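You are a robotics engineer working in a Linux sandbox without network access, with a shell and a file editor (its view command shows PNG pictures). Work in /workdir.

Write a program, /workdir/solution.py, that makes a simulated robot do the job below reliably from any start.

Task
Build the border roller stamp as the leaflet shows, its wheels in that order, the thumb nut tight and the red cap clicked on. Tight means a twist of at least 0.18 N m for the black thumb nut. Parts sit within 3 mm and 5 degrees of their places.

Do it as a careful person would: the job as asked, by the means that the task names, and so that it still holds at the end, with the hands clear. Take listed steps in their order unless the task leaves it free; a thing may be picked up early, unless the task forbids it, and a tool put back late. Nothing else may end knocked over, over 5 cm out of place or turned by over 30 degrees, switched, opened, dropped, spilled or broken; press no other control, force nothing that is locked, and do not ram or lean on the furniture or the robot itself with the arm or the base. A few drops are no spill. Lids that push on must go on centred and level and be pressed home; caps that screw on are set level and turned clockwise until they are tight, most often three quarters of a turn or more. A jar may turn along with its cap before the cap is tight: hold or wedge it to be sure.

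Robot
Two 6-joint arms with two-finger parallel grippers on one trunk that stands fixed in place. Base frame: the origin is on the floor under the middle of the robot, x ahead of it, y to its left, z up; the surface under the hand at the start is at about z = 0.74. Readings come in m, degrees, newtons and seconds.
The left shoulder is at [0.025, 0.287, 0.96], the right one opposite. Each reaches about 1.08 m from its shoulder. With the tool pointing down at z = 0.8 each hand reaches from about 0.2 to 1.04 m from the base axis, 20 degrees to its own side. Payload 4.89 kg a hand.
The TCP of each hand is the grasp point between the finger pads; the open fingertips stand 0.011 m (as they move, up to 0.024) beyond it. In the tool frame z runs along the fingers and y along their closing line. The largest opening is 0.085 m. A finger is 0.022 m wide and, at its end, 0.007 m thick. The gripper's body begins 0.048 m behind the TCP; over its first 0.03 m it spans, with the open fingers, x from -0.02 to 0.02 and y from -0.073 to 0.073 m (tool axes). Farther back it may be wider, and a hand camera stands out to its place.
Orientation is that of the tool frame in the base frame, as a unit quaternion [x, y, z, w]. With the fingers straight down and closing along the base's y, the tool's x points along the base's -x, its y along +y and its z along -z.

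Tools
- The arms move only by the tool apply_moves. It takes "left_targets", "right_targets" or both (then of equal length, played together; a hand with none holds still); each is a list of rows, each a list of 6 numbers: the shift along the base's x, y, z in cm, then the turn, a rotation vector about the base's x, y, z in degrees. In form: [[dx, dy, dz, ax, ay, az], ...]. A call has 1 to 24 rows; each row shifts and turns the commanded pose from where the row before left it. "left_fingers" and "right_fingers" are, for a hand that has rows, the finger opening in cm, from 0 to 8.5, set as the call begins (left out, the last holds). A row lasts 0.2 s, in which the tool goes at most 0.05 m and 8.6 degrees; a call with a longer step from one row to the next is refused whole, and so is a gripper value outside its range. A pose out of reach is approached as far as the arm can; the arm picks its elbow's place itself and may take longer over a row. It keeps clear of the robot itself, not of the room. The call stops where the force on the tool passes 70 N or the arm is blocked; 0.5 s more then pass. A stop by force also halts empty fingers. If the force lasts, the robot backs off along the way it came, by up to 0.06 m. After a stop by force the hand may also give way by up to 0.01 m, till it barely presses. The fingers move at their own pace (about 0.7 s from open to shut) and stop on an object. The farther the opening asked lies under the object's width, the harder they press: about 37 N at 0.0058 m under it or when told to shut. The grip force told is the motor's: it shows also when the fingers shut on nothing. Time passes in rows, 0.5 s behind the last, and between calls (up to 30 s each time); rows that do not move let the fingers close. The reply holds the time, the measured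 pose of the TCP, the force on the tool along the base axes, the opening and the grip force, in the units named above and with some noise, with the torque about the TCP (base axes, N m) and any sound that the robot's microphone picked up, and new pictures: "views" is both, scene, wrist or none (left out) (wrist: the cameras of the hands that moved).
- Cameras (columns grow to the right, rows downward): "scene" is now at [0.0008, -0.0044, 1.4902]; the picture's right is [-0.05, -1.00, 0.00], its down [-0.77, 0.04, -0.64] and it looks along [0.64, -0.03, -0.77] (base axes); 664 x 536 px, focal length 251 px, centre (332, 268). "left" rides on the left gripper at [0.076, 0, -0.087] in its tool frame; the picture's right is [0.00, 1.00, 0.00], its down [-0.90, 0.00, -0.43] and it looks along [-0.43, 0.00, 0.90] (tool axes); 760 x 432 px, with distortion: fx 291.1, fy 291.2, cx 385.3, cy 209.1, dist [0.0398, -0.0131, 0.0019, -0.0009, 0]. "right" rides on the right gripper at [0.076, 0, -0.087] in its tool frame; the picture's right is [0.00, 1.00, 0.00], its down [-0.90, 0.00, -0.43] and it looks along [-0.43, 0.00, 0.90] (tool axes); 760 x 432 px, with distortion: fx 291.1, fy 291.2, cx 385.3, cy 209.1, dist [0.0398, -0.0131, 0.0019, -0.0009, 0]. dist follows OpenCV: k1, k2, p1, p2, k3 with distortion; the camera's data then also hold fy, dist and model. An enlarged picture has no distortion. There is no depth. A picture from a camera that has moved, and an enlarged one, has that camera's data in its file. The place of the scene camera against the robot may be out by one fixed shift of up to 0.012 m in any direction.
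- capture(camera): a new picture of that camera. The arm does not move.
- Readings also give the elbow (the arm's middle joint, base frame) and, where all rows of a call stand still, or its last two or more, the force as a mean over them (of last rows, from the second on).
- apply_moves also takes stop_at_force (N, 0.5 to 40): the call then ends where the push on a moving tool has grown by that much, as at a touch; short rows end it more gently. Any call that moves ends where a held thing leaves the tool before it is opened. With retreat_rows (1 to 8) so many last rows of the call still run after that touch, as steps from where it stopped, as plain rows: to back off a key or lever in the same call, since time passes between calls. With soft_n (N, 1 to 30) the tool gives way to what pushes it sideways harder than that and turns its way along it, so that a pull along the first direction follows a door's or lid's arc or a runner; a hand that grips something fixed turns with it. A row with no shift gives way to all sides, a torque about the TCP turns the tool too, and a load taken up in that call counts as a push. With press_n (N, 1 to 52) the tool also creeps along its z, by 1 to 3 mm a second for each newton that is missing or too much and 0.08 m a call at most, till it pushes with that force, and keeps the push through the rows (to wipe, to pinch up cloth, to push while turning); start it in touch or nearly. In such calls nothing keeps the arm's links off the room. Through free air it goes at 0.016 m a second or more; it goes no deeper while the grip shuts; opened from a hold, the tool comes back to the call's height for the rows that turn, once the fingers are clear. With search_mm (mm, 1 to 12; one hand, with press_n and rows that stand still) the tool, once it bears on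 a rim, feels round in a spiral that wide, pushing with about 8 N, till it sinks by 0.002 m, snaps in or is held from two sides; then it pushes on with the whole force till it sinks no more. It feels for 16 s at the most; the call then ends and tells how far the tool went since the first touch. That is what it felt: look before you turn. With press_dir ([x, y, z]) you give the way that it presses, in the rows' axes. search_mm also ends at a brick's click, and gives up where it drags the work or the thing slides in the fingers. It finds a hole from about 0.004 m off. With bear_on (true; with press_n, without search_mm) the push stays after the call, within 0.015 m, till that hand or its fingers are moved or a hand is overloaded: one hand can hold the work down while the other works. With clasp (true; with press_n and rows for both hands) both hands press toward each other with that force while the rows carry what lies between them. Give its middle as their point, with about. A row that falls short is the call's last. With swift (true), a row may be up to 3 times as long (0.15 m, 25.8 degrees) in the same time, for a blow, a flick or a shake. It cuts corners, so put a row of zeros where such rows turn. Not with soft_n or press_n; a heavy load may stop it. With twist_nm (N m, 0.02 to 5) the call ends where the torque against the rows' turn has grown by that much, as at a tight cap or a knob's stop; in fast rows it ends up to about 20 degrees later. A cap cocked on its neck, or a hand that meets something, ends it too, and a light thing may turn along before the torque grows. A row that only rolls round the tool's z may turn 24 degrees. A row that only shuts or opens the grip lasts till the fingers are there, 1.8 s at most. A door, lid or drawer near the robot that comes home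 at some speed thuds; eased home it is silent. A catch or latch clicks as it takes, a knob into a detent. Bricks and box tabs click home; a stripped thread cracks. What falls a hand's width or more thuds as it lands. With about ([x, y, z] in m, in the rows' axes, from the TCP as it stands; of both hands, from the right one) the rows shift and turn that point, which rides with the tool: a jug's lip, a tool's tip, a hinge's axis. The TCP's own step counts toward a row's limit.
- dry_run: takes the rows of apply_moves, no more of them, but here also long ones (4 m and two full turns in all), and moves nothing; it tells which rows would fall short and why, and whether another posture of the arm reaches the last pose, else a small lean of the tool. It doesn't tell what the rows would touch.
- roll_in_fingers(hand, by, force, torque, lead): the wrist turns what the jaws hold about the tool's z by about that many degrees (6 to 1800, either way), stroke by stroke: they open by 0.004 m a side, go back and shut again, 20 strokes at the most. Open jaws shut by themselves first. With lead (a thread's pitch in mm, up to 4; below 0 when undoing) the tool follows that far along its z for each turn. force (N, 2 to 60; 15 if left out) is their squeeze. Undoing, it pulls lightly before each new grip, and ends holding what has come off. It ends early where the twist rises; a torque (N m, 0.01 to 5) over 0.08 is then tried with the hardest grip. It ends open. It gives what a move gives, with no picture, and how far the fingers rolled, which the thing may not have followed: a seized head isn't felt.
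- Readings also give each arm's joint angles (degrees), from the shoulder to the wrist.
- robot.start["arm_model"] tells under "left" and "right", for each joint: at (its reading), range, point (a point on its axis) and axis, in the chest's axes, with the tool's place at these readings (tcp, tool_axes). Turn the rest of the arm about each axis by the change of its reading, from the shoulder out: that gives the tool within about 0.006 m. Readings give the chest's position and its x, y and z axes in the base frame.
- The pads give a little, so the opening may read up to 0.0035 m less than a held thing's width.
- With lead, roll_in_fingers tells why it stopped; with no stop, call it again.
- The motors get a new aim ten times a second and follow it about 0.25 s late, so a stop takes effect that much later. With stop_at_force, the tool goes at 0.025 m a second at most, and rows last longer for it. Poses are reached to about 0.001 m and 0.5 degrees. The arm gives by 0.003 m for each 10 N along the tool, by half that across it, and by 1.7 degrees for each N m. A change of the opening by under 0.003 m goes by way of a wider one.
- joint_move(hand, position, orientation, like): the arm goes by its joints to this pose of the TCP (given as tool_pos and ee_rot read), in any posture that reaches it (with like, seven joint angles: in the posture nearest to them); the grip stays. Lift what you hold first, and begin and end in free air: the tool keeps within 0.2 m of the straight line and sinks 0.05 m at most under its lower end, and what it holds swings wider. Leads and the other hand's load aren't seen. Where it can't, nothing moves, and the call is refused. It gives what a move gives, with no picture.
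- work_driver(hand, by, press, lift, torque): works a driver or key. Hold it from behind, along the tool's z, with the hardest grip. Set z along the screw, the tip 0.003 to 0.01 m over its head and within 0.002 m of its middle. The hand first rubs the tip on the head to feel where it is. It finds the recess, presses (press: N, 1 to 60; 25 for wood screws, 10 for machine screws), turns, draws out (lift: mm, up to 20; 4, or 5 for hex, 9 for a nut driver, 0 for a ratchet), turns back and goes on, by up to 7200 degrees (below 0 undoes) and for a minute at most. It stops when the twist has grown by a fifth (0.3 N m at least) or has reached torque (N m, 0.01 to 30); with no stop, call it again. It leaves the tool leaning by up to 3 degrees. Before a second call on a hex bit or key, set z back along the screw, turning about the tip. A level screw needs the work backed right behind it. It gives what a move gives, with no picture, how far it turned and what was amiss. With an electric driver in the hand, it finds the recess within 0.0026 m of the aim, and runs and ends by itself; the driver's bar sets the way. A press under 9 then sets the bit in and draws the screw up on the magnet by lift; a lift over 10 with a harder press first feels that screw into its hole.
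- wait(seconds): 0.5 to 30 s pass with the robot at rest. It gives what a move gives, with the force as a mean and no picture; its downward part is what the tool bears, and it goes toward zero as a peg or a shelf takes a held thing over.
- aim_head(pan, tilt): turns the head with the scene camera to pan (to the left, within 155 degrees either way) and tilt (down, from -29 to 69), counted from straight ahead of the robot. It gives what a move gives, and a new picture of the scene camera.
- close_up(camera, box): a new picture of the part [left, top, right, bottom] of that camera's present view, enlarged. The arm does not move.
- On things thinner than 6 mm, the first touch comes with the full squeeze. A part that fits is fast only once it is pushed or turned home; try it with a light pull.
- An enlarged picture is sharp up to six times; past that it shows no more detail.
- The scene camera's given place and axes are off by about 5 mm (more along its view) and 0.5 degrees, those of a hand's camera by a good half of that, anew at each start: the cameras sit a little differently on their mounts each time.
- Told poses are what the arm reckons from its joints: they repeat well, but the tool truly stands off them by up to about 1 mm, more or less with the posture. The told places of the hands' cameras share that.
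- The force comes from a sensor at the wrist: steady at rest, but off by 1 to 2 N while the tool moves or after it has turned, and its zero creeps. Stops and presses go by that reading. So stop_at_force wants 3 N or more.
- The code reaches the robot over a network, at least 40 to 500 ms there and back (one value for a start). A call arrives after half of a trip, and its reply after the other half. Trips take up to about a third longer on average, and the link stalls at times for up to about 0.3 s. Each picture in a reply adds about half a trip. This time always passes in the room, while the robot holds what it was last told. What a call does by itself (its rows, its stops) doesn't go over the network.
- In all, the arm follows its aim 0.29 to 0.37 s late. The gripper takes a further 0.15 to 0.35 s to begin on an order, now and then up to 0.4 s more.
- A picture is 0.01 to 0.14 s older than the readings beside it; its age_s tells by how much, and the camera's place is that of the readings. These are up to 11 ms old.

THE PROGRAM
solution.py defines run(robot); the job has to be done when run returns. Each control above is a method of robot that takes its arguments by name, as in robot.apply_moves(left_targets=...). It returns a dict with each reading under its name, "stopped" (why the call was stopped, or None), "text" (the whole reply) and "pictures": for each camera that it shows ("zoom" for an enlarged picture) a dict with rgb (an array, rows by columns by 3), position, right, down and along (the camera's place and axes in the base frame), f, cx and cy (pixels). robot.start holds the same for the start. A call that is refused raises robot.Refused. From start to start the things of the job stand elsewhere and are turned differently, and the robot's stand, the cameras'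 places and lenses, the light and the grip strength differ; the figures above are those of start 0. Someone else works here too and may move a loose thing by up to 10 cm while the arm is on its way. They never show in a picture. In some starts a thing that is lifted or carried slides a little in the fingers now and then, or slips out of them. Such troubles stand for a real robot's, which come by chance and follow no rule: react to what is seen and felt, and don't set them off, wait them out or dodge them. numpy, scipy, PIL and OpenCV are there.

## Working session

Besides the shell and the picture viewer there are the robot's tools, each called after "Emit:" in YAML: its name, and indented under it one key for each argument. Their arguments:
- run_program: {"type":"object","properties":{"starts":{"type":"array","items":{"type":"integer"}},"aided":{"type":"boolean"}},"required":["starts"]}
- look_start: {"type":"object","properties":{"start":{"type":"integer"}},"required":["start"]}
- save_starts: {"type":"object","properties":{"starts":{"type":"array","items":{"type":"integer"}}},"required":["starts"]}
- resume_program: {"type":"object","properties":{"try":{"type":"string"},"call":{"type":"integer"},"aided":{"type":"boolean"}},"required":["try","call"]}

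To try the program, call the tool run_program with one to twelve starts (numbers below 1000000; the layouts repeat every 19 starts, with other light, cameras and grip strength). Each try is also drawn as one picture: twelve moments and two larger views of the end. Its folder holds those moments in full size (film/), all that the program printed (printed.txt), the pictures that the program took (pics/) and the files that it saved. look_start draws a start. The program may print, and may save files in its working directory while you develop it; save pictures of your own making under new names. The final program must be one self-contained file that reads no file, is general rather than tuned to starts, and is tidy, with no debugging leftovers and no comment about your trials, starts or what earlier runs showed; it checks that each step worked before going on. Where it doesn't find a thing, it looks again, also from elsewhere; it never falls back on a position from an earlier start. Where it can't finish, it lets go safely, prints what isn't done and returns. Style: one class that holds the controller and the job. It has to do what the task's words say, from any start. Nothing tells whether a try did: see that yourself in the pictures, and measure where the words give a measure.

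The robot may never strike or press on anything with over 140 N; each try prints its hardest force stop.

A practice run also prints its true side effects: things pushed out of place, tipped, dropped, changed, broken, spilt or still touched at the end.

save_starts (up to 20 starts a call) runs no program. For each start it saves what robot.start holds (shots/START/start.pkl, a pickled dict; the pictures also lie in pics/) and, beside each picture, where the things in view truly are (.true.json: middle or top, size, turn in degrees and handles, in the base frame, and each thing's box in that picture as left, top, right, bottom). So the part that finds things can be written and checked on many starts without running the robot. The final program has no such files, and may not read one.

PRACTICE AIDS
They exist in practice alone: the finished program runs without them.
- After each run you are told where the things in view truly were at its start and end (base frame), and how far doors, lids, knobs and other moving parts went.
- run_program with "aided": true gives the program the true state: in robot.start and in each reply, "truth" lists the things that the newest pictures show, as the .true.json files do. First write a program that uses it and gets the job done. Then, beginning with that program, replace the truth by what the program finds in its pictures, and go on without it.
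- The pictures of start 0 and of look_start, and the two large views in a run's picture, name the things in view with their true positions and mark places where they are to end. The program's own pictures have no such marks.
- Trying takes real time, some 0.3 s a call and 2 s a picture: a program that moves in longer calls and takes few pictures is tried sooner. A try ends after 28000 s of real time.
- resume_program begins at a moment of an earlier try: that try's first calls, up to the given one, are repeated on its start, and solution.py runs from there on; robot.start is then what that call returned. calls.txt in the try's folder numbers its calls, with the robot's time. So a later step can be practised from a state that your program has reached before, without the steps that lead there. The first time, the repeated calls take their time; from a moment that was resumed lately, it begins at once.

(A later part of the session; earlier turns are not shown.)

```bash
cd /workdir; cat src/c_vision.py src/d_find.py
```

```text
# ---------------------------------------------------------------------------------- pictures

def view_of(picture, correction=np.eye(4), covers=()):
    """A picture as a pinhole view. Covers are the posed solids that are known to block it."""
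    rgb, f, cx, cy = np.asarray(picture["rgb"], np.uint8), picture["f"], picture["cx"], picture["cy"]
    if picture.get("dist") is not None:
        matrix = np.array([[f, 0, cx], [0, f, cy], [0, 0, 1]])
        rgb = cv2.undistort(rgb, matrix, np.array(picture["dist"], float))
    axes = Rotation.from_matrix(np.c_[picture["right"], picture["down"], picture["along"]])
    told = pose_of(picture["position"], axes.as_matrix())
    tone = cv2.GaussianBlur(np.log(rgb.astype(np.float32) + 20), (0, 0), 0.8)
    return SimpleNamespace(rgb=rgb, tone=tone, f=f, centre=np.array([cx, cy]) - 0.5, told=told,
                           pose=told @ correction, covers=list(covers))


def project(view, points):
    local = (np.asarray(points) - view.pose[:3, 3]) @ view.pose[:3, :3]
    return view.centre + view.f * local[..., :2] / np.maximum(local[..., 2:], 1e-3)


def in_picture(view, points, border=3):
    pixels = project(view, points)
    return ((pixels > border) & (pixels < np.array(view.rgb.shape[1::-1]) - 1 - border)).all(-1)


def pixel_size(view, point):
    return max((point - view.pose[:3, 3]) @ view.pose[:3, 2], 0.02) / view.f


def sample(view, image, points):
    """The image's values at a two-dimensional array of points in space."""
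    pixels = np.clip(project(view, points), -1e4, 1e4).astype(np.float32)
    return cv2.remap(image, pixels, None, cv2.INTER_LINEAR, borderMode=cv2.BORDER_REPLICATE)


def edge_hits(view, points, tangents, reach):
    """Looks across each expected edge; gives the normals, and the edges' offsets and clearness."""
    normals = unit(np.cross(tangents, points - view.pose[:3, 3]))
    step = 0.8 * pixel_size(view, points.mean(0))
    count = int(reach / step) + 4
    across = points[:, None] + np.arange(-count, count + 1)[:, None] * step * normals[:, None]
    strips = [sample(view, view.tone, across + k * step * tangents[:, None]) for k in (-2, 0, 2)]
    profile = np.mean(strips, axis=0)
    askew = np.linalg.norm(strips[2] - strips[0], axis=2)[:, 2:-2]
    slope = np.linalg.norm(profile[:, 2:] - profile[:, :-2], axis=2)
    before, here, after = slope[:, :-2], slope[:, 1:-1], slope[:, 2:]
    grain = np.clip(3.5 * np.percentile(slope, 20), 0.025, 0.06)
    peaks = np.where((here > before) & (here >= after) & (here > askew), here, 0)
    rows, best = np.arange(len(points))[:, None], np.argsort(-peaks, axis=1)[:, :5]
    fraction = 0.5 * (before - after) / np.minimum(before - 2 * here + after, -1e-9)
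    offsets = (best + np.clip(fraction[rows, best], -0.5, 0.5) + 2 - count) * step
    strength = peaks[rows, best]
    rank = np.sqrt(strength / np.maximum(strength[:, :1], 1e-6))
    return normals, offsets, strength ** 4 / (strength ** 4 + grain ** 4) * (0.5 + 0.5 * rank)


def fit(shape, pose, views, slack, reach=2.5 * MM, prior=None):
    """Fits a shape to the edges in some views; gives its pose and the share of its edges found.

    Slack is how far it may be from the prior pose (the first guess, if none is given): degrees
    about x, y and z, then mm along them.
    """
    prior = pose if prior is None else prior
    stiffness = np.diag(1 / np.r_[np.radians(slack[:3]), np.array(slack[3:]) * MM] ** 2)
    support = 0.0
    for stage, span in enumerate((reach, reach / 2, 0.0)):
        start, pivot = pose, carry(pose, shape.middle)
        found = []
        for view in views:
            points, tangents, weights = visible_edges(shape, pose, view)
            if len(points) >= 10:
                placed, blur = carry(pose, points), max(0.7 * pixel_size(view, pivot), 0.16 * MM)
                hits = edge_hits(view, placed, tangents @ pose[:3, :3].T, span + 5 * blur)
                found.append((points, weights, np.full(len(points), blur), *hits))
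        if not found:
            return pose, 0.0
        points, weights, blur, normals, offsets, clearness = map(np.concatenate, zip(*found))
        for width in np.linspace(span / 2, span / 5, 6):
            placed, pivot = carry(pose, points), carry(pose, shape.middle)
            misses = offsets - ((placed - carry(start, points)) * normals).sum(1, keepdims=True)
            spread = np.hypot(blur, width)
            pull = clearness * np.exp(-0.5 * (misses / spread[:, None]) ** 2)
            total = pull.sum(1) + 1e-9
            trust = weights * total / (total + 0.15) / (3 * spread) ** 2
            slopes = np.c_[np.cross(placed - pivot, normals), normals]
            drift = np.r_[Rotation.from_matrix(pose[:3, :3] @ prior[:3, :3].T).as_rotvec(),
                          pivot - carry(prior, shape.middle)]
            twist = np.linalg.solve((slopes.T * trust) @ slopes + stiffness,
                                    slopes.T @ (trust * (pull * misses).sum(1) / total)
                                    - stiffness @ drift)
            pose = shifted(turned_about(pose, pivot, nudge(twist)[:3, :3]), twist[3:])
        matched = (clearness * np.exp(-0.5 * (misses / (2 * blur[:, None])) ** 2)).max(1)
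        support = float(matched @ weights / weights.sum())
    return pose, support


def camera_correction(told_poses, sightings):
    """A camera's true pose in its told frame, from sightings of one point; also the worst miss."""
    def misses(values):
        rows = []
        for told, seen in zip(told_poses, sightings):
            miss = carry(inverse(told @ nudge(values[:6])), values[6:]) - seen
            rows.append(miss - 0.9 * (miss @ unit(seen)) * unit(seen))
        return np.array(rows)

    def cost(values):
        return np.r_[misses(values).ravel() / (0.12 * MM),
                     values[:3] / np.radians(0.4), values[3:6] / (4 * MM)]

    first = np.r_[np.zeros(6), carry(told_poses[0], sightings[0])]
    values = least_squares(cost, first, x_scale=MM).x
    return nudge(values[:6]), np.linalg.norm(misses(values), axis=1).max()


# ---------------------------------------------------------------------------------- finding

def on_level(view, points, z):
    """Where the lines of sight through some points meet the height z."""
    eye = view.pose[:3, 3]
    return eye + (points - eye) * (z - eye[2]) / (points[..., 2:] - eye[2])


def level_grid(low, high, step, z):
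    """Points that cover a level rectangle, x down the rows and y along them."""
    x, y = (np.arange(a, b + step / 2, step) for a, b in zip(low, high))
    return np.stack(np.broadcast_arrays(x[:, None], y, z), -1)


def top_view(views, low, high, step=0.7 * MM):
    """Joins views taken from one place into one that looks straight down on the table."""
    grid = level_grid(low, high, step, TABLE_Z)
    rgb, inner = np.zeros(grid.shape, np.float32), np.zeros(grid.shape[:2], np.float32)
    for view in views:
        rows, columns = (np.bartlett(size) for size in view.rgb.shape[:2])
        weight = sample(view, np.outer(rows, columns).astype(np.float32), grid) ** 2 + 1e-12
        rgb += weight[..., None] * sample(view, view.rgb, grid)
        inner += weight
    eye = views[0].pose[:3, 3]
    cy, cx = (eye[:2] - low) / step + 0.5
    return view_of({"rgb": rgb / inner[..., None], "f": (eye[2] - TABLE_Z) / step, "cx": cx, "cy": cy,
                    "position": eye, "right": (0, 1, 0), "down": (1, 0, 0), "along": -UP},
                   covers=views[0].covers)


def colour_mask(colour, rgb):
    """Which pixels of a patch can be of that colour; greys are judged against the whole patch."""
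    hue, saturation, value = cv2.split(cv2.cvtColor(rgb.astype(np.float32), cv2.COLOR_RGB2HSV))
    if colour in HUES:
        middle, tolerance, least = HUES[colour]
        return (np.abs((hue - middle + 180) % 360 - 180) < tolerance) & (saturation > least)
    if colour == "black":
        return (value < min(0.75 * np.percentile(value, 70), 125)) & (saturation * value < 24)
    if colour == "wood":
        return (np.abs(hue - 33) < 17) & (saturation > 0.2)
    return (saturation < 0.36) & (value > 0.75 * np.median(value))


def skin(shape, pose, view):
    """Points just inside the outline of a shape's first solid, which show its colour."""
    solid = shape.solids[0]
    xy, normals = outline(solid, 3 * MM)
    middle = (solid[5] + solid[6]) / 2
    face = solid[6] - MM if carry(inverse(pose), view.pose[:3, 3])[2] > middle else solid[5] + MM
    return carry(pose, np.vstack([with_z(xy - 2.5 * MM * normals, z) for z in (face, middle)]))


def colour_share(thing, pose, view):
    """How much of a thing's skin has its colour, were it in that pose."""
    points, middle = skin(thing.shape, pose, view), carry(pose, thing.shape.middle)
    points = points[~covered(view, points)]
    around = level_grid(middle[:2] - 0.04, middle[:2] + 0.04, 3 * MM, middle[2]).reshape(-1, 3)
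    mask = colour_mask(thing.colour, sample(view, view.rgb, np.vstack([points, around])[None]))
    return mask[0, :len(points)].sum() / max(len(points), 1)


def resting_rotations(shape, fineness):
    """The ways in which a shape may lie, closely enough spaced for its outline to be matched."""
    for tilt in TILTS[shape.kind]:
        length = 0.02 if shape.is_round and tilt != 90 else max(shape.size)
        count = 1 if shape.is_round and tilt % 180 == 0 else 4 * int(fineness * np.clip(5 * length, 0.08, 0.5))
        for yaw in np.arange(count) * 360 / count:
            yield turn(UP, yaw) @ turn((0, 1, 0), tilt)


def resting_pose(shape, rotation, spot):
    """The pose of a shape that lies on a spot, its middle above that."""
    height = -((shape.points - shape.middle) @ rotation[2]).min()
    return pose_of(spot + height * UP - rotation @ shape.middle, rotation)


def edge_layers(view, grid, colour):
    """At each point of a level grid: an edge's doubled direction as x and y, and if it has a colour."""
    step = grid[1, 0, 0] - grid[0, 0, 0]
    tone = np.mean([sample(view, view.tone, grid + (x, y, 0)) for x, y
                    in itertools.product((-step / 4, step / 4), repeat=2)], axis=0)
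    down, along = (cv2.Sobel(tone, -1, *order, scale=1 / 8) for order in ((0, 1), (1, 0)))
    edges = ((down + 1j * along) ** 2).sum(2)
    edges /= np.abs(edges) + 0.05 ** 2
    sparse = grid[::2, ::2]
    blind = covered(view, sparse.reshape(-1, 3)).reshape(sparse.shape[:2])
    clear = cv2.resize(blind.astype(np.float32), grid.shape[1::-1]) < 0.2
    coloured = colour_mask(colour, sample(view, view.rgb, grid))
    return np.float32(np.dstack([edges.real, edges.imag, coloured]) * clear[..., None])


def matches(thing, view, spot, radius, fineness):
    """Slides a thing round a spot in each way that it may lie; yields the best scores and poses."""
    shape = thing.shape
    step = max(min(max(shape.size), 0.08) / fineness, 1.3 * pixel_size(view, spot), radius / 70)
    poses = [resting_pose(shape, rotation, spot) for rotation in resting_rotations(shape, fineness)]

    def cells(points):
        return (on_level(view, points, spot[2]) - spot)[:, :2] / step

    half = int(max(np.abs(cells(carry(pose, shape.points))).max() for pose in poses)) + 4
    slide = int(radius / step) + 1
    reach = (half + slide) * step
    layers = edge_layers(view, level_grid(spot[:2] - reach, spot[:2] + reach, step, spot[2]), thing.colour)
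    if (np.linalg.norm(layers[..., :2], axis=2) * layers[..., 2] > 0.4).sum() < 12:
        return
    for pose in poses:
        points, tangents, weights = visible_edges(shape, pose, view, whole=True)
        edge, inside = cells(carry(pose, points)), cells(skin(shape, pose, view))
        across = -(unit(cells(carry(pose, points + MM * tangents)) - edge) @ (1, 1j)) ** 2
        across *= weights / weights.sum()
        template = np.zeros((2 * half + 1, 2 * half + 1, 3), np.float32)
        for layer, (where, values) in enumerate(((edge, across.real), (edge, across.imag),
                                                 (inside, 0.4 / len(inside)))):
            np.add.at(template[..., layer], tuple(np.rint(where.T + half).astype(int)), values)
        scores = cv2.matchTemplate(layers, template, cv2.TM_CCORR)
        peaks = np.argwhere(scores == cv2.dilate(scores, np.ones((15, 15))))
        for peak in peaks[np.argsort(-scores[tuple(peaks.T)])[:3]]:
            yield scores[tuple(peak)], shifted(pose, np.r_[(peak - slide) * step, 0])


def plausibility(thing, pose, view):
    """From 0 to 1: whether enough of a thing would show in that pose, and in its own colour."""
    shown, whole = (visible_edges(thing.shape, pose, view, whole)[2].sum() for whole in (False, True))
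    return min(1.0, shown / whole / 0.5) * min(1.0, colour_share(thing, pose, view) / 0.5)


def search(thing, views, spot, radius):
    """The best pose of a thing that lies near a spot, and how well the views support it."""
    found = sorted(matches(thing, views[0], spot, radius, 45), key=lambda match: -match[0])
    level = [match for match in found if match[1][2, 2] > 0.99]
    best = None, 0.0
    for _, pose in level[:1] + found[:5]:
        reach = min(max(thing.shape.size) / 12, 5 * MM)
        pose, support = fit(thing.shape, pose, views, (8, 8, 8, 6, 6, 5), reach)
        support *= plausibility(thing, pose, views[0])
        if support > best[1] + 0.01:
            best = pose, support
    return best


def likely_spots(thing, view, low, high):
    """Yields the places in a level rectangle where a view may show such a thing, the best first."""
    radius = 0.12 * (view.pose[2, 3] - TABLE_Z)
    middles = level_grid(low + radius, high, 2 * radius, BOARD_Z).reshape(-1, 3)
    found = [match for spot in middles for match in matches(thing, view, spot, radius, 28)]
    given = []
    for _, pose in sorted(found, key=lambda match: -match[0]):
        xy = carry(pose, thing.shape.middle)[:2]
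        if all(np.linalg.norm(xy - other) > 0.018 for other in given):
            given.append(xy)
            yield xy


def find_board(view):
    """The pose of the wooden board in a view from above, or None."""
    small = cv2.resize(view.rgb, None, fx=0.25, fy=0.25, interpolation=cv2.INTER_AREA)
    warmth = np.uint8(np.clip(100 + 130 * np.log((small[..., 0] + 5.0) / (small[..., 2] + 5.0)), 0, 255))
    warm = cv2.threshold(warmth, 0, 1, cv2.THRESH_OTSU)[1] & colour_mask("wood", small)
    warm = cv2.morphologyEx(warm, cv2.MORPH_OPEN, np.ones((15, 15)))
    shape, scale = shape_of("board"), 4 * pixel_size(view, BOARD_Z * UP)
    for contour in cv2.findContours(warm, cv2.RETR_EXTERNAL, cv2.CHAIN_APPROX_SIMPLE)[0]:
        corners = (cv2.boxPoints(cv2.minAreaRect(contour)) - view.centre / 4)[:, ::-1] * scale
        short, long = sorted(np.diff(corners[:3], axis=0), key=np.linalg.norm)
        if np.allclose(np.linalg.norm([short, long], axis=1), shape.size[:2], rtol=0.15):
            middle = np.r_[view.pose[:2, 3] + corners.mean(0), TABLE_Z]
            pose = pose_of(middle, turn(UP, np.degrees(np.arctan(short[1] / short[0]))))
            return fit(shape, pose, [view], (0.01, 0.01, 3, 10, 10, 0.01), 10 * MM)[0]
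    return None


def find_leaflet(view, board):
    """The pose of the leaflet, the light sheet that leans behind the board, or None."""
    shape = shape_of("leaflet")
    xy, normals = outline(shape.solids[0], 20 * MM)
    xy, normals = xy[normals[:, 1] > -0.5], normals[normals[:, 1] > -0.5]
    shifts = level_grid((0.2, -0.2), (0.34, 0.2), 4 * MM, 0.0).reshape(-1, 1, 3) @ board[:3, :3].T
    found = []
    for yaw, lift in itertools.product(range(-4, 5), (-3 * MM, 4 * MM, 11 * MM)):
        rotation = board[:3, :3] @ turn(UP, yaw - 90) @ turn((1, 0, 0), 60)
        pose = resting_pose(shape, rotation, board[:3, 3] + lift * UP)
        paper, beside = (sample(view, view.tone, carry(pose, with_z(xy + out * normals, 0)) + shifts)
                         for out in (-3.5 * MM, 3.5 * MM))
        scores = np.tanh((paper - beside).mean(2) / 0.1).mean(1)
        found.append((scores.max(), shifted(pose, shifts[scores.argmax(), 0])))
    score, pose = max(found, key=lambda match: match[0])
    return pose if score > 0.5 else None


def read_wheel_order(view, leaflet):
    """The wheels' colours in the leaflet's steps 2, 4, 6, 8 and 10, or None if they are unclear."""
    def print_at(x, y, half_width, half_height):
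        grid = level_grid((x - half_width, y - half_height), (x + half_width, y + half_height), 1, 0)
        return sample(view, view.rgb, carry(leaflet, grid * MM)).reshape(-1, 3)

    paper = np.median(print_at(0, 0, 200, 140), axis=0)
    hues = []
    for row, column in (divmod(step - 1, 6) for step in (2, 4, 6, 8, 10)):
        icon = print_at(-146 + 67 * column, 108 - 86 * row, 11, 8) / paper
        vivid = icon[np.ptp(icon, axis=1) > 0.4 * icon.max(1)]
        if len(vivid) < 25:
            return None
        hues.append(cv2.cvtColor(np.float32([[np.median(vivid, axis=0)]]), cv2.COLOR_RGB2HSV)[0, 0, 0])

    def misfit(order):
        return np.linalg.norm([(hue - HUES[colour][0] + 180) % 360 - 180
                               for hue, colour in zip(hues, order)])

    order = min(itertools.permutations(WHEEL_COLOURS), key=misfit)
    return order if misfit(order) < 50 else None
```

```bash
cd /workdir; cat src/e_arm.py; cat dev/z_dev.py; cat dev/t_plan.py; cat dev/lib.py
```

```text
# ---------------------------------------------------------------------------------- arm and gripper

def arm_of(start, hand):
    """The joints of an arm, in the base frame, as they stand at the start."""
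    model = start["arm_model"][hand]
    chest = pose_of(start["chest position"], np.transpose(start["chest axes"]))
    at, limits, points, axes = (np.array(model[key])[np.any(model["axis"], axis=1)]
                                for key in ("at", "range", "point", "axis"))
    tool = pose_of(model["tcp"], Rotation.from_matrix(np.transpose(model["tool_axes"])).as_matrix())
    return SimpleNamespace(at=at, limits=limits, points=carry(chest, points),
                           axes=axes @ chest[:3, :3].T, tool=chest @ tool)


def posture(arm, angles):
    """The tool's pose, the joints' points and axes, and points along the forearm and wrist."""
    move, points, axes = np.eye(4), [], []
    for point, axis, change in zip(arm.points, arm.axes, angles - arm.at):
        points.append(carry(move, point))
        axes.append(move[:3, :3] @ axis)
        move = turned_about(move, points[-1], turn(axes[-1], change))
    corners = np.array(points[2:5] + [points[4] + axes[4] * (axes[4] @ (points[5] - points[4])), points[5]])
    return SimpleNamespace(angles=angles, tool=move @ arm.tool, points=np.array(points), axes=np.array(axes),
                           links=np.linspace(corners[:-1], corners[1:], 6).reshape(-1, 3))


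def reaching(arm, tool):
    """The posture in which an arm easily reaches a pose of its tool, or None."""
    angles = arm.at
    for _ in range(20):
        now = posture(arm, angles)
        miss = np.r_[tool[:3, 3] - now.tool[:3, 3], np.radians(rotation_between(now.tool, tool))]
        if np.linalg.norm(miss) < 1e-4:
            within = (angles > arm.limits[:, 0]) & (angles < arm.limits[:, 1])
            return now if within.all() and abs(angles[2]) > 18 and 25 < abs(angles[4]) < 155 else None
        slopes = np.c_[np.cross(now.axes, now.tool[:3, 3] - now.points), now.axes].T
        change = np.degrees(np.linalg.lstsq(slopes, miss, rcond=1e-4)[0])
        angles = angles + change * min(1.0, 25 / max(np.abs(change[:5]).max(), abs(change[5]) / 4))
        angles[5] = (angles[5] + 180) % 360 - 180
    return None


def fingertip(gap):
    """How far the fingertips stand beyond the TCP at an opening."""
    return MM * np.interp(gap / MM, (0, 14, 28, 40, 50, 60, 70, 85),
                          (23.8, 24.4, 23.6, 22.5, 20.8, 18.9, 16.1, 10.8))


@functools.lru_cache(maxsize=None)
def gripper(gap_mm):
    """The solids and surface points of fingers, body, wrist and camera, in the tool's frame."""
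    tip, inner = fingertip(gap_mm * MM) / MM, gap_mm / 2
    fingers = [(0, side * (inner + thick / 2), half, thick / 2, 0.5, tip - back, tip - front, 0)
               for half, thick, back, front in ((11, 7, 19, 0), (11, 14, 38, 19), (20, 32, 72, 38))
               for side in (1, -1)]
    solids = MM * np.array(fingers + [(0, 0, 22, 75, 2, -100, -45, 0), (0, 0, 48, 48, 48, -300, -75, 0),
                                      (72, 0, 40, 30, 2, -130, -70, 0)])
    spacings = MM * np.array([3, 3, 6, 6, 8, 8, 4, 14, 9])
    return SimpleNamespace(solids=solids[:7], points=np.vstack(list(map(surface, solids, spacings))))


def gripper_points(tool, *gaps):
    return carry(tool, np.vstack([gripper(round(gap / MM)).points for gap in gaps]))


def grip_pose(kind, yaw, pitch):
    """The tool's pose in the frame of a thing that it grips."""
    width, x, z, depth = GRIPS[kind]
    rotation = turn(UP, yaw) @ turn((0, 1, 0), pitch) @ FINGERS_DOWN
    return pose_of((x, 0, z), rotation) @ pose_of((0, 0, depth - fingertip(width)))


def between_fingers(thing, pose):
    """A thing's pose in the tool's frame once the fingers have squared and centred it."""
    _, x, z, _ = GRIPS[thing.kind]
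    side = np.array([0.0, 1.0 if thing.shape.is_round else np.sign(pose[1, 1]), 0.0])
    axis = unit(pose[:3, 2] * (1, 0, 1))
    rotation = np.c_[np.cross(side, axis), side, axis]
    return pose_of(carry(pose, (x, 0, z)) * (1, 0, 1) - rotation @ (x, 0, z), rotation)


def rows_along(path, stride=0.049, twist=8.4):
    """Rows for apply_moves that lead through poses, in steps of at most that length and angle."""
    rows = []
    for a, b in zip(path, path[1:]):
        shift, rotation = b[:3, 3] - a[:3, 3], rotation_between(a, b)
        count = int(np.ceil(max(np.linalg.norm(shift) / stride, np.linalg.norm(rotation) / twist, 1)))
        rows += [np.r_[100 * shift, rotation] / count] * count
    return rows


def cheapest(options, penalty):
    """The option with the least sum of its own cost, its first item, and its penalty; or None."""
    best, least = None, np.inf
    for option in sorted(options, key=lambda option: option[0]):
        if option[0] >= least:
            break
        total = option[0] + penalty(*option[1:])
        if total < least:
            best, least = option[1:], total
    return best


# ======================================================================== DEV APPENDIX
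import time as _time, traceback as _tb, pickle as _pk
np.set_printoptions(precision=2, suppress=True, linewidth=200)
_D = SimpleNamespace(out=None, depth=0, me=None, truth={}, n=0, calls=0, fits=[])
def _log(*a):
    t = _D.me.readings.get('time_s', 0) if _D.me else 0
    print(f"{t:6.1f} #{_D.calls:<3d}", ' ' * _D.depth, *a, file=_D.out); _D.out.flush()
_NAMES = dict(frame='stamp frame', spacer='spacer', roller='ink roller', bridge='bridge', nut='nut', cap='cap')
def _true(th, near):
    key = _NAMES.get(th.kind) or th.colour + ' stamp'
    c = [t for t in _D.truth if key in t['name']]
    return min(c, key=lambda t: np.linalg.norm(near - t['centre'])) if c else None
def _err(th, pose):
    if pose is None: return 'None'
    m = carry(pose, shape_of(th.kind).middle); t = _true(th, m)
    s = f"at {(m * 1000).round()} tilt {tilt_of(pose):.1f}"
    if th.kind == 'frame': s += f" yaw {np.degrees(np.arctan2(pose[1, 0], pose[0, 0])):.1f}"
    return s + (f" ERR {((m - t['centre']) / MM).round(1)} tt {t['tilt']}" if t else '')
def _save(tag, view, items):
    im = view.rgb[..., ::-1].copy()
    for shape, pose in items:
        if pose is not None:
            for u in project(view, carry(pose, visible_edges(shape, pose, view)[0])): cv2.circle(im, (int(round(u[0])), int(round(u[1]))), 1, (0, 255, 0), -1)
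    cv2.imwrite(f"v{_D.calls:03d}_{tag.replace(' ', '_')}.jpg", im)
def _wrap(name, after=None, quiet=False):
    f = getattr(StampBuilder, name)
    def g(self, *a, **k):
        if not quiet: _log(name, *[getattr(x, 'name', x) for x in a if isinstance(x, (str, int, float)) or hasattr(x, 'name')])
        _D.depth += not quiet; _D.fits = []
        try: r = f(self, *a, **k)
        except Exception as e:
            if not getattr(e, 'seen', 0):
                e.seen = 1; _log('!!', name, repr(e)[:300], 'fits', np.array([x[2] for x in _D.fits[-8:]]))
                if _D.fits: _save('FAIL_' + name, _D.fits[-1][3][0], [_D.fits[-1][:2]])
                if not isinstance(e, RuntimeError): _log(_tb.format_exc())
            raise
        finally: _D.depth -= not quiet
        if after: after(self, r, *a, **k)
        return r
    setattr(StampBuilder, name, g)
_fit = fit
def fit(shape, pose, views, *a, **k):
    p, q = _fit(shape, pose, views, *a, **k); _D.fits.append((shape, p, q, views)); del _D.fits[:-120]; return p, q
_cc = camera_correction
def camera_correction(a, b):
    c, m = _cc(a, b); _log('cal', len(a), c[:3, 3] / MM, rotation_between(np.eye(4), c), 'miss %.2f' % (m / MM)); return c, m
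def _a_scan(s, r, view, cam, *a):
    for th in [s.frame] + s.loose: _log(' ', th.name, _err(th, th.pose))
    _save('scan', view, [(t.shape, t.pose) for t in s.lying()])
def _a_locate(s, view, th):
    _log(' =', _err(th, th.pose), 'sup %.2f' % max([x[2] for x in _D.fits if x[0] is th.shape] or [0])); _save('loc_' + th.name, view, [(th.shape, th.pose)])
def _a_refresh(s, r, th, views, *a):
    if len(views) > 1 or not r or len(_D.fits) > 1: _log(' refresh', th.name, r, len(_D.fits), 'sup %.2f' % max(x[2] for x in _D.fits), _err(th, th.pose))
def _a_grip(s, r):
    g = inverse(s.grip); _log(' grip', carry(g, s.held.shape.middle) / MM, 'axis', np.degrees(g[:2, 2]), 'sup %.2f/%.2f' % (_D.fits[0][2], max(x[2] for x in _D.fits)), _err(s.held, s.tool(s.hand) @ g))
    _save('grip_' + s.held.name, _D.fits[0][3][0], [(s.held.shape, g)])
def _a_frame(s, view, *a):
    _log(' frame', 'sup %.2f' % _D.fits[-1][2], len(_D.fits), 'rawtilt %.2f' % tilt_of(_D.fits[-1][1]), _err(s.frame, s.frame.pose)); _save('frame', view, [_D.fits[-1][:2]])
def _a_plan(s, r, hand, th):
    if r is None: _log(' plan', hand, None); return
    g = inverse(r[0]) @ th.pose; w, x, z, d = GRIPS[th.kind]; c = carry(g, (x, 0, z))
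    o = np.r_[180 - tilt_of(r[0]), 180 - tilt_of(g), c[0] / MM, (c[2] + d - fingertip(w)) / MM, 14 - (r[1] - w) / MM].round()
    if np.abs(o).max() > 0: _log(' plan', hand, 'lean,pitch,aside,shy,narrow', o)
def _a_height(s, r, part):
    f = [x for x in _D.fits if x[0] is part.shape]; t = _true(part, carry(s.frame.pose, part.seat))
    _log(' height', None if r is None else round(r / MM, 1), np.array([x[2] for x in f[:4]]), 'TRUE %.1f tilt %d' % ((t['centre'][2] - s.frame.pose[2, 3] - part.seat[2] - part.shape.middle[2]) / MM, t['tilt']) if t else '')
    if f: _save('seat_' + part.name, f[0][3][0], [f[0][:2]])
def _state(s, *a, **k): _pk.dump({k: v for k, v in vars(s).items() if k not in ('robot', 'readings')}, open(f'state{_D.calls}.pkl', 'wb')) if _DEV_STATE else 0
for _n in 'survey seek read_leaflet calibrate set_down tighten press_down recover slide_on withdraw'.split(): _wrap(_n)
_wrap('install', _state); _wrap('prepare_frame', _state)
_wrap('align_head', lambda s, r: _log(' board', s.board[:3, 3] * 1000, 'sup %.2f' % _D.fits[-1][2], [t['centre'] for t in _D.truth if 'board' in t['name']]))
_wrap('pick', lambda s, r, th: _log(' held', s.hand, s.gap(s.hand), s.readings[s.hand + '_grip_force'], carry(inverse(s.grip), th.shape.middle) / MM))
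_wrap('scan', _a_scan); _wrap('locate', _a_locate, True); _wrap('refresh', _a_refresh, True); _wrap('measure_grip', _a_grip, True)
_wrap('measure_frame', _a_frame, True); _wrap('plan_grasp', _a_plan, True); _wrap('height_over_seat', _a_height, True)
_wrap('plan_fit', lambda s, r, p: _log(' fit lift %.0f yaw %.0f' % ((r[2, 3] - p.seat[2]) / MM, np.degrees(np.arctan2(r[1, 0], r[0, 0])))), True)
_wrap('lower', lambda s, r, h, *a: _log(' lower short %.1f' % (r / MM), s.readings[h + '_ft_force']) if abs(r) > MM else 0, True)
_wrap('twist', lambda s, r: _log(' twist %.3f' % r, [(t['name'][-5:], t['yaw'], t['centre'][2]) for t in _D.truth if 'nut' in t['name'] or 'frame' in t['name']]), True)
_wrap('stroke', lambda s, r, *a: _log(' stroke', a[2:], 'z', s.readings[s.hand + '_tool_pos'], 'F', s.readings[s.hand + '_ft_force'], 'T', s.readings[s.hand + '_ft_torque'], 'j6', s.readings[s.hand + '_joint angles'][6], s.readings[s.hand + '_grip_force']), True)
class _Proxy:
    def __init__(s, r): s.r = r; s.start = r.start; s.Refused = r.Refused
    def __getattr__(s, n):
        def call(**k):
            _D.calls += 1; r = getattr(s.r, n)(**k)
            if r.get('truth'): _D.truth = r['truth'] + [t for t in _D.truth if all(t['name'] != u['name'] or 'spacer' in u['name'] and np.linalg.norm(np.subtract(t['centre'], u['centre'])) > .006 for u in r['truth'])]
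            if r.get('stopped') or r.get('heard') or 'search_mm' in k: _log('   >', 'SEARCH' * ('search_mm' in k), (r.get('stopped') or '')[:110], r.get('heard') or '')
            return r
        return call
_DEV_STATE = False
def run(robot):
    _D.out = open('dev.txt', 'w'); _D.truth = robot.start.get('truth') or []; t0 = _time.process_time()
    _D.me = StampBuilder(_Proxy(robot))
    try: _D.me.run()
    except Exception: _log(_tb.format_exc()); print(_tb.format_exc()[-600:])
    _log('cpu', round(_time.process_time() - t0))
from lib import *
class R: Refused=KeyError
for s in map(int,sys.argv[1:]):
    R.start=pickle.load(open(f'/workdir/shots/{s}/start.pkl','rb')); T,L=pickle.load(open(f'scene{s}.pkl','rb'))
    b=StampBuilder(R); 
    def put(h,p): b.readings[h+'_tool_pos']=p[:3,3]; b.readings[h+'_ee_rot']=Rotation.from_matrix(p[:3,:3]).as_quat()
    for h in HANDS: assert b.way_to(h,b.parked(h)); put(h,b.parked(h))
    b.board=true_pose([t for t in T if 'board' in t['name']][0]); b.leaflet=find_leaflet(view_of(L[7]),b.board)
    for t in T:
        k=kind(t['name'])
        if k=='frame': b.frame.pose=true_pose(t)
        elif k in GRIPS: th=b.new_thing(k,colour(t['name'])); b.note_pose(th,true_pose(t)); b.loose.append(th)
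    t0=time.time(); f=b.frame.pose; print(s,f[:3,3],'yaw %.0f'%np.degrees(np.arctan2(f[1,0],f[0,0])),b.suits_work(f),[b.plan_hold(f,h) is not None for h in HANDS],'%.1f'%(time.time()-t0),[bool(b.free_posture(h,b.parked(h))) for h in HANDS]); o=[]
    for th in b.lying():
        t0=time.time(); P=[b.plan_grasp(h,th) for h in HANDS]
        o.append(th.kind[:3]+':'+'/'.join('-' if p is None else '%.0f'%(180-tilt_of(p[0])) for p in P)+(' (%.0fs)'%(time.time()-t0) if time.time()-t0>2 else ''))
    print('   ',*o)
import pickle,glob,sys,time
for _f in sorted(glob.glob('/workdir/src/[a-y]*.py')): exec(compile(open(_f).read(),_f,'exec'))
np.set_printoptions(precision=2,suppress=True,linewidth=200)
def kind(n):
    for k,v in (('wheel','wheel'),('spacer','spacer'),('ink roller','roller'),('bridge','bridge'),('nut','nut'),('cap','cap'),('frame','frame'),('board','board'),('leaflet','leaflet')):
        if k in n: return v
def true_pose(t):
    k=kind(t['name']); c=np.array(t['centre']); R=turn(UP,t['yaw']+(90 if k=='board' else 0))
    if k=='frame': return pose_of(np.r_[c[:2],t['foot_top_z'][0]]-R[:,0]*0.0815,R)
    if k=='board': return pose_of(np.r_[c[:2],0.74],R)
    return pose_of(c-R@shape_of(k).middle,R)
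def draw(view,shape,pose,im=None,col=(0,255,0)):
    im=view.rgb[...,::-1].copy() if im is None else im
    p,t,w=visible_edges(shape,pose,view)
    for u in project(view,carry(pose,p)): cv2.circle(im,(int(round(u[0])),int(round(u[1]))),1,col,-1)
    return im
def montage(ims,cols,w,out='/workdir/pics/m.png'):
    ims=[cv2.resize(i,(w,int(i.shape[0]*w/i.shape[1])),interpolation=cv2.INTER_AREA) for i in ims]
    h=max(i.shape[0] for i in ims); ims=[np.pad(i,((0,h-i.shape[0]),(0,0),(0,0))) for i in ims]
    while len(ims)%cols: ims.append(ims[0]*0)
    cv2.imwrite(out,np.vstack([np.hstack(ims[k:k+cols]) for k in range(0,len(ims),cols)]))
def load(s): return pickle.load(open(f'/workdir/runs/007_start{s}/log.pkl','rb'))
def colour(n):
    if 'frame' in n: return 'wood'
    c=n.split()[0]; return c if c in HUES or c=='black' else 'grey'
def thing_of(n): return SimpleNamespace(shape=shape_of(kind(n)),colour=colour(n),name=n)
import json
def truth0(s):
    T={}
    for c in ('scene','left','right'):
        for t in json.load(open(f'/workdir/shots/{s}/pics/000_{c}.true.json'))['things']: T[t['name'],tuple(t['centre'])]=t
    return list(T.values())
```

```bash
cd /workdir; sed -n 1,400p src/f_job.py
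```

```text
# ---------------------------------------------------------------------------------- the job

class StampBuilder:
    """Moves the arms, keeps track of the things on the table and builds the stamp.

    One hand works at a time while the other is parked, except that both are needed for the nut.
    A step that goes wrong raises RuntimeError, and is then tried again from a fresh look.
    """

    def __init__(self, robot):
        self.robot = robot
        self.readings = dict(robot.start)
        self.arms = {hand: arm_of(robot.start, hand) for hand in HANDS}
        self.lenses = {camera: view_of(picture) for camera, picture in robot.start["pictures"].items()}
        self.mounts = {hand: inverse(self.tool(hand)) @ self.lenses[hand].told for hand in HANDS}
        self.corrections = {camera: np.eye(4) for camera in self.lenses}
        self.hand = "right"
        self.board = self.leaflet = None
        self.frame = self.new_thing("frame", "wood")
        self.loose, self.mounted = [], []
        self.held = self.grip = None
        self.snapped = self.tight = False

    @staticmethod
    def new_thing(kind, colour, level=0):
        name = f"{colour} {kind}" if colour in HUES else kind
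        return SimpleNamespace(name=name, kind=kind, colour=colour, shape=shape_of(kind), pose=None,
                               width=GRIPS[kind][0], seat=SEATS.get(kind, 0) + level * WHEEL_PITCH * UP,
                               ruled_out=[], on_frame=False)

    # ------------------------------------------------------------------ what is where

    def tool(self, hand):
        return pose_of(self.readings[f"{hand}_tool_pos"],
                       Rotation.from_quat(self.readings[f"{hand}_ee_rot"]).as_matrix())

    def gap(self, hand):
        return self.readings[f"{hand}_finger_gap"]

    def lying(self, but=None):
        """The things on the table whose places are known."""
        return [thing for thing in [self.frame] + self.loose if thing is not but and thing.pose is not None]

    def obstacles(self, but=None):
        if self.leaflet is None:
            return []
        return ([(self.board, SOLIDS[kind]) for kind in ("table", "walls", "board")]
                + [(self.leaflet, SOLIDS["round the leaflet"])]
                + [(thing.pose, thing.shape.solids) for thing in self.lying(but)])

    def off_board(self, points):
        """How far outside the board's outline some points are."""
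        return outline_distance(SOLIDS["board"][0], carry(inverse(self.board), points)[..., :2])

    def spot_under(self, point):
        return np.r_[point[:2], TABLE_Z if self.off_board(np.r_[point[:2], 0]) > 0 else BOARD_Z]

    def swept_points(self, hand, tool, *gaps):
        """Points of a gripper and of what it holds."""
        points = gripper_points(tool, *gaps)
        if self.held and hand == self.hand:
            return np.vstack([points, carry(tool @ inverse(self.grip), self.held.shape.points)])
        return points

    def free_posture(self, hand, tool):
        """The arm's posture for a pose, if it is in reach and keeps the arm off the room."""
        found = reaching(self.arms[hand], tool) if tilt_of(tool) > 124 else None
        if found is None or found.links[:, 2].min() < TABLE_Z + 0.1:
            return None
        if self.board is not None and clearance(found.links, [(self.board, SOLIDS["walls"])]) < 0.06:
            return None
        return found

    def crowding(self, hand, tool, points, obstacles):
        """A penalty for how near the points come to obstacles; infinite if the pose can't be taken."""
        room = clearance(points, obstacles)
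        if room < 2 * MM or not all(self.free_posture(hand, shifted(tool, z * UP)) for z in (0, 0.13)):
            return np.inf
        return 2 * max(0.0, 7 - room / MM)

    # ------------------------------------------------------------------ moving

    def command(self, hand, rows, gap=None, **options):
        """Plays rows with one hand; gives the reason if they were cut short."""
        rows = np.round(rows, 3).tolist()
        if gap is not None:
            options[f"{hand}_fingers"] = round(float(np.clip(100 * gap, 0, 8.5)), 2)
        for first in range(0, len(rows), 24):
            reply = self.robot.apply_moves(**{f"{hand}_targets": rows[first:first + 24]}, **options)
            self.readings.update(reply)
            self.snapped |= any(sound in str(reply.get("heard")) for sound in ("snap", "click"))
            if self.held and ("left the tool" in str(reply["stopped"]) or not self.grips(self.held)):
                lost, self.held = self.held, None
                raise RuntimeError(f"the {lost.name} slipped out of the fingers")
            if reply["stopped"]:
                return reply["stopped"]
        return None

    def grips(self, thing, hand=None):
        hand = hand or self.hand
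        return abs(self.gap(hand) - thing.width) < 4.5 * MM and self.readings[f"{hand}_grip_force"] > 5

    def move(self, hand, path, gap=None, tolerance=2.5 * MM, stride=0.049):
        """Goes through poses in free air, and corrects what the arm falls short of the last."""
        for _ in range(3):
            stopped = self.command(hand, rows_along([self.tool(hand), *path], stride) + STILL, gap)
            if stopped and (len(path) > 1 or "left the tool" not in stopped):
                raise RuntimeError(f"the {hand} arm was {stopped}")
            path, tool = path[-1:], self.tool(hand)
            miss = np.hypot(np.linalg.norm((tool - path[0])[:3, 3]), 0.6 * MM * spin_between(tool, path[0]))
            if miss < tolerance:
                return
        if miss > 3 * MM:
            raise RuntimeError(f"the {hand} arm does not get to its place")

    def route(self, hand, start, goal, gaps, other_tool):
        """Poses that lead up, across and down to a goal, clear of all things and the other arm."""
        arm = self.arms[hand]
        ends = [reaching(arm, start), self.free_posture(hand, goal)]
        other = reaching(self.arms[OTHER[hand]], other_tool)
        if not all(ends):
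            return None
        angles = np.linspace(ends[0].angles, ends[1].angles, 9)
        turning = sum(spin_between(posture(arm, a).tool, posture(arm, b).tool)
                      for a, b in zip(angles, angles[1:]))
        count = int(max(np.linalg.norm((goal - start)[:2, 3]) / 0.046, turning / 7.8)) + 2
        across = [pose_of(place, posture(arm, a).tool[:3, :3]) for place, a in zip(
            np.linspace(start[:3, 3], goal[:3, 3], count), np.linspace(angles[0], angles[-1], count))]
        clouds = [self.swept_points(hand, pose, *gaps) - 0.011 * UP for pose in across]
        obstacles = self.obstacles() + [(other_tool, SOLIDS["round a hand"])]
        for floor in BOARD_Z + np.arange(0.028 if self.held is self.frame else 0.108, 0.3, 0.02):
            lifts = [max(0.0, floor - cloud[:, 2].min()) * UP for cloud in clouds]
            if all(clearance(cloud + lift, obstacles) > 0.012 for cloud, lift in zip(clouds, lifts)):
                path = list(map(shifted, across, lifts))
                postures = [self.free_posture(hand, pose) for pose in path[::-3]]
                if all(found and (not other or cdist(found.links, other.links).min() > 0.16)
                       for found in postures):
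                    return path[:1] * (1 + lifts[0].any()) + path[1:] + [path[-1], goal] * lifts[-1].any()
        return None

    def way_to(self, hand, goal, gap=None):
        gaps = [self.gap(hand)] + ([] if gap is None else [gap])
        return self.route(hand, self.tool(hand), goal, gaps, self.tool(OTHER[hand]))

    def travel(self, hand, goal, gap=None, tolerance=2.5 * MM):
        path = self.way_to(hand, goal, gap)
        if path is None:
            raise RuntimeError(f"the {hand} arm has no clear way")
        self.move(hand, path, gap, tolerance, stride=0.025 if self.held is self.frame else 0.049)

    def lower(self, hand, z, stride=5 * MM, force=6):
        """Goes straight down to a height unless it touches something; gives how far it is short of it."""
        tool = self.tool(hand)
        rows = rows_along([tool, shifted(tool, (z - tool[2, 3]) * UP)], stride)
        self.command(hand, rows, stop_at_force=force)
        return self.tool(hand)[2, 3] - z

    def rise(self, hand):
        """Goes straight up till the gripper and what it holds are above everything on the table."""
        tool = self.tool(hand)
        lift = BOARD_Z + 0.12 - self.swept_points(hand, tool, self.gap(hand))[:, 2].min()
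        if lift > 3 * MM:
            self.move(hand, [shifted(tool, lift * UP)], stride=0.02)

    def let_go(self, hand, gap):
        if hand == self.hand:
            self.held = None
        self.command(hand, STILL * 2, gap)

    @staticmethod
    def parked(hand):
        return pose_of((0.33, 0.33 * SIDE[hand], 1.1), FINGERS_DOWN)

    def park(self, hand):
        if np.linalg.norm((self.tool(hand) - self.parked(hand))[:3, 3]) > 0.01:
            self.travel(hand, self.parked(hand), tolerance=0.01)

    def change_to(self, hand):
        self.park(OTHER[hand])
        self.hand = hand

    # ------------------------------------------------------------------ looking

    def picture(self, camera, points=None, margin=0.0):
        """A new view from a camera, enlarged round some points if any are given."""
        if points is None:
            return view_of(self.robot.capture(camera=camera)["pictures"][camera], self.corrections[camera])
        lens = self.lenses[camera]
        if camera in HANDS:
            lens.pose = self.tool(camera) @ self.mounts[camera] @ self.corrections[camera]
        size, pixels = np.array(lens.rgb.shape[1::-1]), project(lens, points)
        span = np.ptp(pixels, axis=0) + 2 * margin / pixel_size(lens, points.mean(0))
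        half = size / 2 * np.clip((span / size).max(), 1 / 6, 0.95)
        middle = np.clip((pixels.min(0) + pixels.max(0)) / 2, half, size - half)
        reply = self.robot.close_up(camera=camera, box=np.r_[middle - half, middle + half].astype(int).tolist())
        return view_of(reply["pictures"]["zoom"], self.corrections[camera])

    def aimed_at(self, thing, view, camera):
        """A copy of a view in which the fingers and all other known things count as covers."""
        eye = view.pose[:3, 3]
        covers = [(self.leaflet, SOLIDS["leaflet"])]
        covers += [(other.pose, other.shape.solids) for other in self.lying(but=thing)]
        covers = [(shifted(pose, 0.012 * (eye - pose[:3, 3])), solids) for pose, solids in covers]
        if camera in HANDS:
            tool = view.told @ inverse(self.mounts[camera])
            covers.append((tool, gripper(round(self.gap(camera) / MM)).solids))
            if self.held:
                covers.append((tool @ inverse(self.grip), self.held.shape.solids))
        return SimpleNamespace(**{**vars(view), "covers": covers})

    def look_at(self, thing, margin=0.012):
        points = carry(thing.pose, thing.shape.points)
        return self.aimed_at(thing, self.picture(self.hand, points, margin), self.hand)

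    def note_pose(self, thing, pose):
        """Keeps a measured pose, set flat on the surface below it if it is nearly so."""
        if tilt_of(pose) < np.clip(np.degrees(2.5 * MM / max(thing.shape.size)), 1.2, 7):
            pose = levelled(pose, thing.shape.middle)
        drops = np.array([TABLE_Z, BOARD_Z, BOARD_Z + 8 * MM]) - carry(pose, thing.shape.points)[:, 2].min()
        drop = min(drops, key=abs)
        thing.pose = shifted(pose, drop * UP) if abs(drop) < 4.5 * MM else pose

    def refresh(self, thing, views, radius=0.02):
        """Measures a thing anew near its known place; tells whether it was found there."""
        pose, support = fit(thing.shape, thing.pose, views, (5, 5, 5, 5, 5, 4), 3 * MM)
        if support * plausibility(thing, pose, views[0]) < 0.65:
            pose, support = search(thing, views, self.spot_under(middle_of(thing)), radius)
        if support > 0.55:
            self.note_pose(thing, pose)
        return support > 0.55

    def table_area(self):
        low, high = self.board[:2, 3] + np.array([(-0.385, -0.56), (0.3, 0.56)])
        return np.maximum(low, (0.26, -1.0)), high

    def scan(self, view, camera, low, high):
        """Looks through an area of a view for all things whose places aren't known, large ones first."""
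        spots = {}
        for thing in sorted([self.frame] + self.loose, key=lambda thing: -max(thing.shape.size)):
            if thing.pose is not None or thing is self.held or thing.on_frame:
                continue
            aimed = self.aimed_at(thing, view, camera)
            if thing.name not in spots:
                spots[thing.name] = list(itertools.islice(likely_spots(thing, aimed, low, high), 10))
            best = None, 0.55
            for xy in list(spots[thing.name]):
                pose, support = search(thing, [aimed], self.spot_under(xy), 0.012)
                doubts = sum(np.linalg.norm(xy - place[:2]) < 0.02 for place in thing.ruled_out)
                if support - 0.12 * doubts > best[1] and (low < xy).all() and (xy < high).all():
                    best = pose, support - 0.12 * doubts
                if best[1] > 0.78:
                    spots[thing.name] = [other for other in spots[thing.name] if other is not xy]
                    break
            if best[0] is not None:
                self.note_pose(thing, best[0])

    def survey(self):
        """Looks for the missing things with the head camera."""
        self.park(self.hand)
        low, high = self.table_area()
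        size = (high - low) / (2, 3)
        corners = np.array(list(itertools.product((0, 1), repeat=2)))
        tiles = [self.picture("scene", with_z(low + (tile + corners) * size, BOARD_Z), 0.02)
                 for tile in itertools.product(range(2), range(3))]
        self.scan(top_view(tiles, low, high + (0.1, 0.0)), "scene", low, high)

    def seek(self, thing):
        """Finds a missing thing with the head camera, or else with the hands' cameras from above."""
        self.survey()
        for y, x in itertools.product((0.12, 0.33, -0.12, -0.33), (0.08, -0.2)):
            if thing.pose is not None:
                return
            spot = carry(self.board, (x, y, 0))
            hand = "left" if spot[1] > 0 else "right"
            self.change_to(hand)
            path = self.way_to(hand, pose_of(spot + (-0.06, 0, 0.26), FINGERS_DOWN), 0.085)
            if path:
                self.move(hand, path, 0.085)
                low, high = np.clip([spot[:2] - 0.2, spot[:2] + 0.2], *self.table_area())
                self.scan(self.picture(hand), hand, low, high)
        if thing.pose is None:
            raise RuntimeError(f"the {thing.name} is nowhere to be seen")

    def read_leaflet(self):
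        """Finds the board and the leaflet, and lists the parts in the leaflet's order."""
        for head in (None, (0, 50), (0, 40)):
            if head:
                self.robot.aim_head(pan=head[0], tilt=head[1])
            self.lenses["scene"] = self.picture("scene")
            board = find_board(top_view([self.lenses["scene"]], (0.3, -0.6), (1.1, 0.6)))
            if board is None:
                continue
            stand = list(itertools.product((0.17, 0.36), (-0.32, 0.32), (0.0, 0.28)))
            view = self.picture("scene", carry(board, stand))
            leaflet = find_leaflet(view, board)
            order = None if leaflet is None else read_wheel_order(view, leaflet)
            if order:
                break
        else:
            raise RuntimeError("the leaflet could not be read")
        self.board, self.leaflet = board, leaflet
        for level, colour in enumerate(order):
            self.loose += [self.new_thing("wheel", colour, level), self.new_thing("spacer", "grey", level)]
        self.loose[-1:] = itertools.starmap(self.new_thing, (
            ("roller", "black"), ("bridge", "grey"), ("nut", "black"), ("cap", "red")))

    def calibrate(self, hand):
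        """Finds how a hand's camera truly sits, by looking at one wheel from several sides."""
        self.change_to(hand)
        handy = self.spot_under((0.55, 0.12 * SIDE[hand]))
        wheels = [thing for thing in self.lying() if thing.kind == "wheel"]
        for wheel in sorted(wheels, key=lambda wheel: np.linalg.norm(middle_of(wheel) - handy)):
            told, sightings, place = [], [], middle_of(wheel)
            for yaw, pitch, *sight in CALIBRATION_VIEWS:
                rotation = turn(UP, yaw * SIDE[hand]) @ turn((0, 1, 0), pitch) @ FINGERS_DOWN
                position = place - rotation @ carry(self.mounts[hand], sight)
                position[2] = max(position[2], BOARD_Z + 0.14)
                path = self.way_to(hand, pose_of(position, rotation))
                if path is None:
                    continue
                self.move(hand, path)
                radius = 0.018 if told else 0.04
                view = self.picture(hand, place[None], radius + 0.022)
                pose, support = search(wheel, [view], self.spot_under(place), radius)
                if support > 0.68:
                    pose = fit(wheel.shape, pose, [view], (20, 20, 1, 9, 9, 9))[0]
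                    told.append(view.told)
                    sightings.append(carry(inverse(view.told) @ pose, wheel.shape.size[2] * UP))
                    place = place if len(told) > 1 else carry(pose, wheel.shape.middle)
            if len(told) >= 5:
                correction, miss = camera_correction(told, sightings)
                if miss < 0.9 * MM:
                    self.corrections[hand] = correction
                    return
        raise RuntimeError(f"the {hand} camera could not be calibrated")

    def align_head(self):
        """Measures the board with a hand's camera, and corrects what the head camera has told."""
        self.travel(self.hand, pose_of(carry(self.board, (-0.1, 0.05 * SIDE[self.hand], 0.28)), FINGERS_DOWN))
        board, support = fit(shape_of("board"), self.board, [self.picture(self.hand)],
                             (0.01, 0.01, 2, 20, 20, 0.01), 25 * MM)
        if support > 0.5:
            fix, head = board @ inverse(self.board), self.lenses["scene"].told
            self.corrections["scene"] = inverse(head) @ fix @ head
            self.board, self.leaflet = board, fix @ self.leaflet
            for thing in self.lying():
                thing.pose = fix @ thing.pose

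    def hover_over(self, thing):
        """Takes the working hand to where its camera has a free view of a thing from above."""
        hand, points = self.hand, carry(thing.pose, thing.shape.points)
        position = np.r_[middle_of(thing)[:2], max(BOARD_Z + 0.145, points[:, 2].max() + 0.08)]

        def cost(tool):
            eye = carry(tool, self.mounts[hand][:3, 3])
            unseen = sum(hidden(carry(inverse(other.pose), points), carry(inverse(other.pose), eye),
                                other.shape.solids, 5 * MM).mean() for other in self.lying(but=thing))
            return 900 * unseen + spin_between(self.tool(hand), tool)

        tools = [pose_of(position + back * unit(self.parked(hand)[:3, 3] * (1, 0, 0) - position * (1, 1, 0)),
                         turn(UP, yaw) @ FINGERS_DOWN) for back in (0, 0.05) for yaw in range(0, 360, 15)]
        for tool in sorted(tools[:24], key=cost) + sorted(tools[24:], key=cost):
            path = self.way_to(hand, tool, thing.width + 0.014)
            if path:
                return self.move(hand, path, thing.width + 0.014)
        raise RuntimeError(f"the {hand} hand does not get over the {thing.name}")

    def locate(self, thing):
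        """Measures a thing and its surroundings from above; gives the view of it."""
        self.hover_over(thing)
        view = self.look_at(thing, 0.02)
        pose, support = search(thing, [view], self.spot_under(middle_of(thing)), 0.02)
        if support < 0.6:
            thing.ruled_out.append(middle_of(thing))
            thing.pose = None
            raise RuntimeError(f"the {thing.name} is not where it was seen")
        self.note_pose(thing, pose)
        wide = self.picture(self.hand)
        self.board = fit(shape_of("board"), self.board, [self.aimed_at(None, wide, self.hand)],
                         (0.01, 0.01, 0.3, 2, 2, 0.01), 4 * MM)[0]
        for other in self.lying(but=thing):
            points, is_tall = carry(other.pose, other.shape.points), other.shape.size[2] > 0.03
            aimed = self.aimed_at(other, wide, self.hand)
            near = np.linalg.norm(points - middle_of(thing), axis=1).min() < (0.2 if is_tall else 0.07)
            if near and covered(aimed, points).mean() < 0.2 and not self.refresh(other, [aimed]) and is_tall:
                other.pose = None
                raise RuntimeError(f"the {other.name} is not where it was seen")
        return view

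    # ------------------------------------------------------------------ picking and setting down

    def plan_grasp(self, hand, thing):
        """The best pose and opening in which a hand can take a thing, or None."""
        pose, options = thing.pose, []
        if thing.shape.is_round:
            side = unit(np.cross(UP, pose[:3, 2])) if 1 < tilt_of(pose) < 179 else self.frame.pose[:3, 1]
            side = unit(side - pose[:3, 2] * (side @ pose[:3, 2]))
            pose = pose_of(pose[:3, 3], np.c_[np.cross(side, pose[:3, 2]), side, pose[:3, 2]])
```

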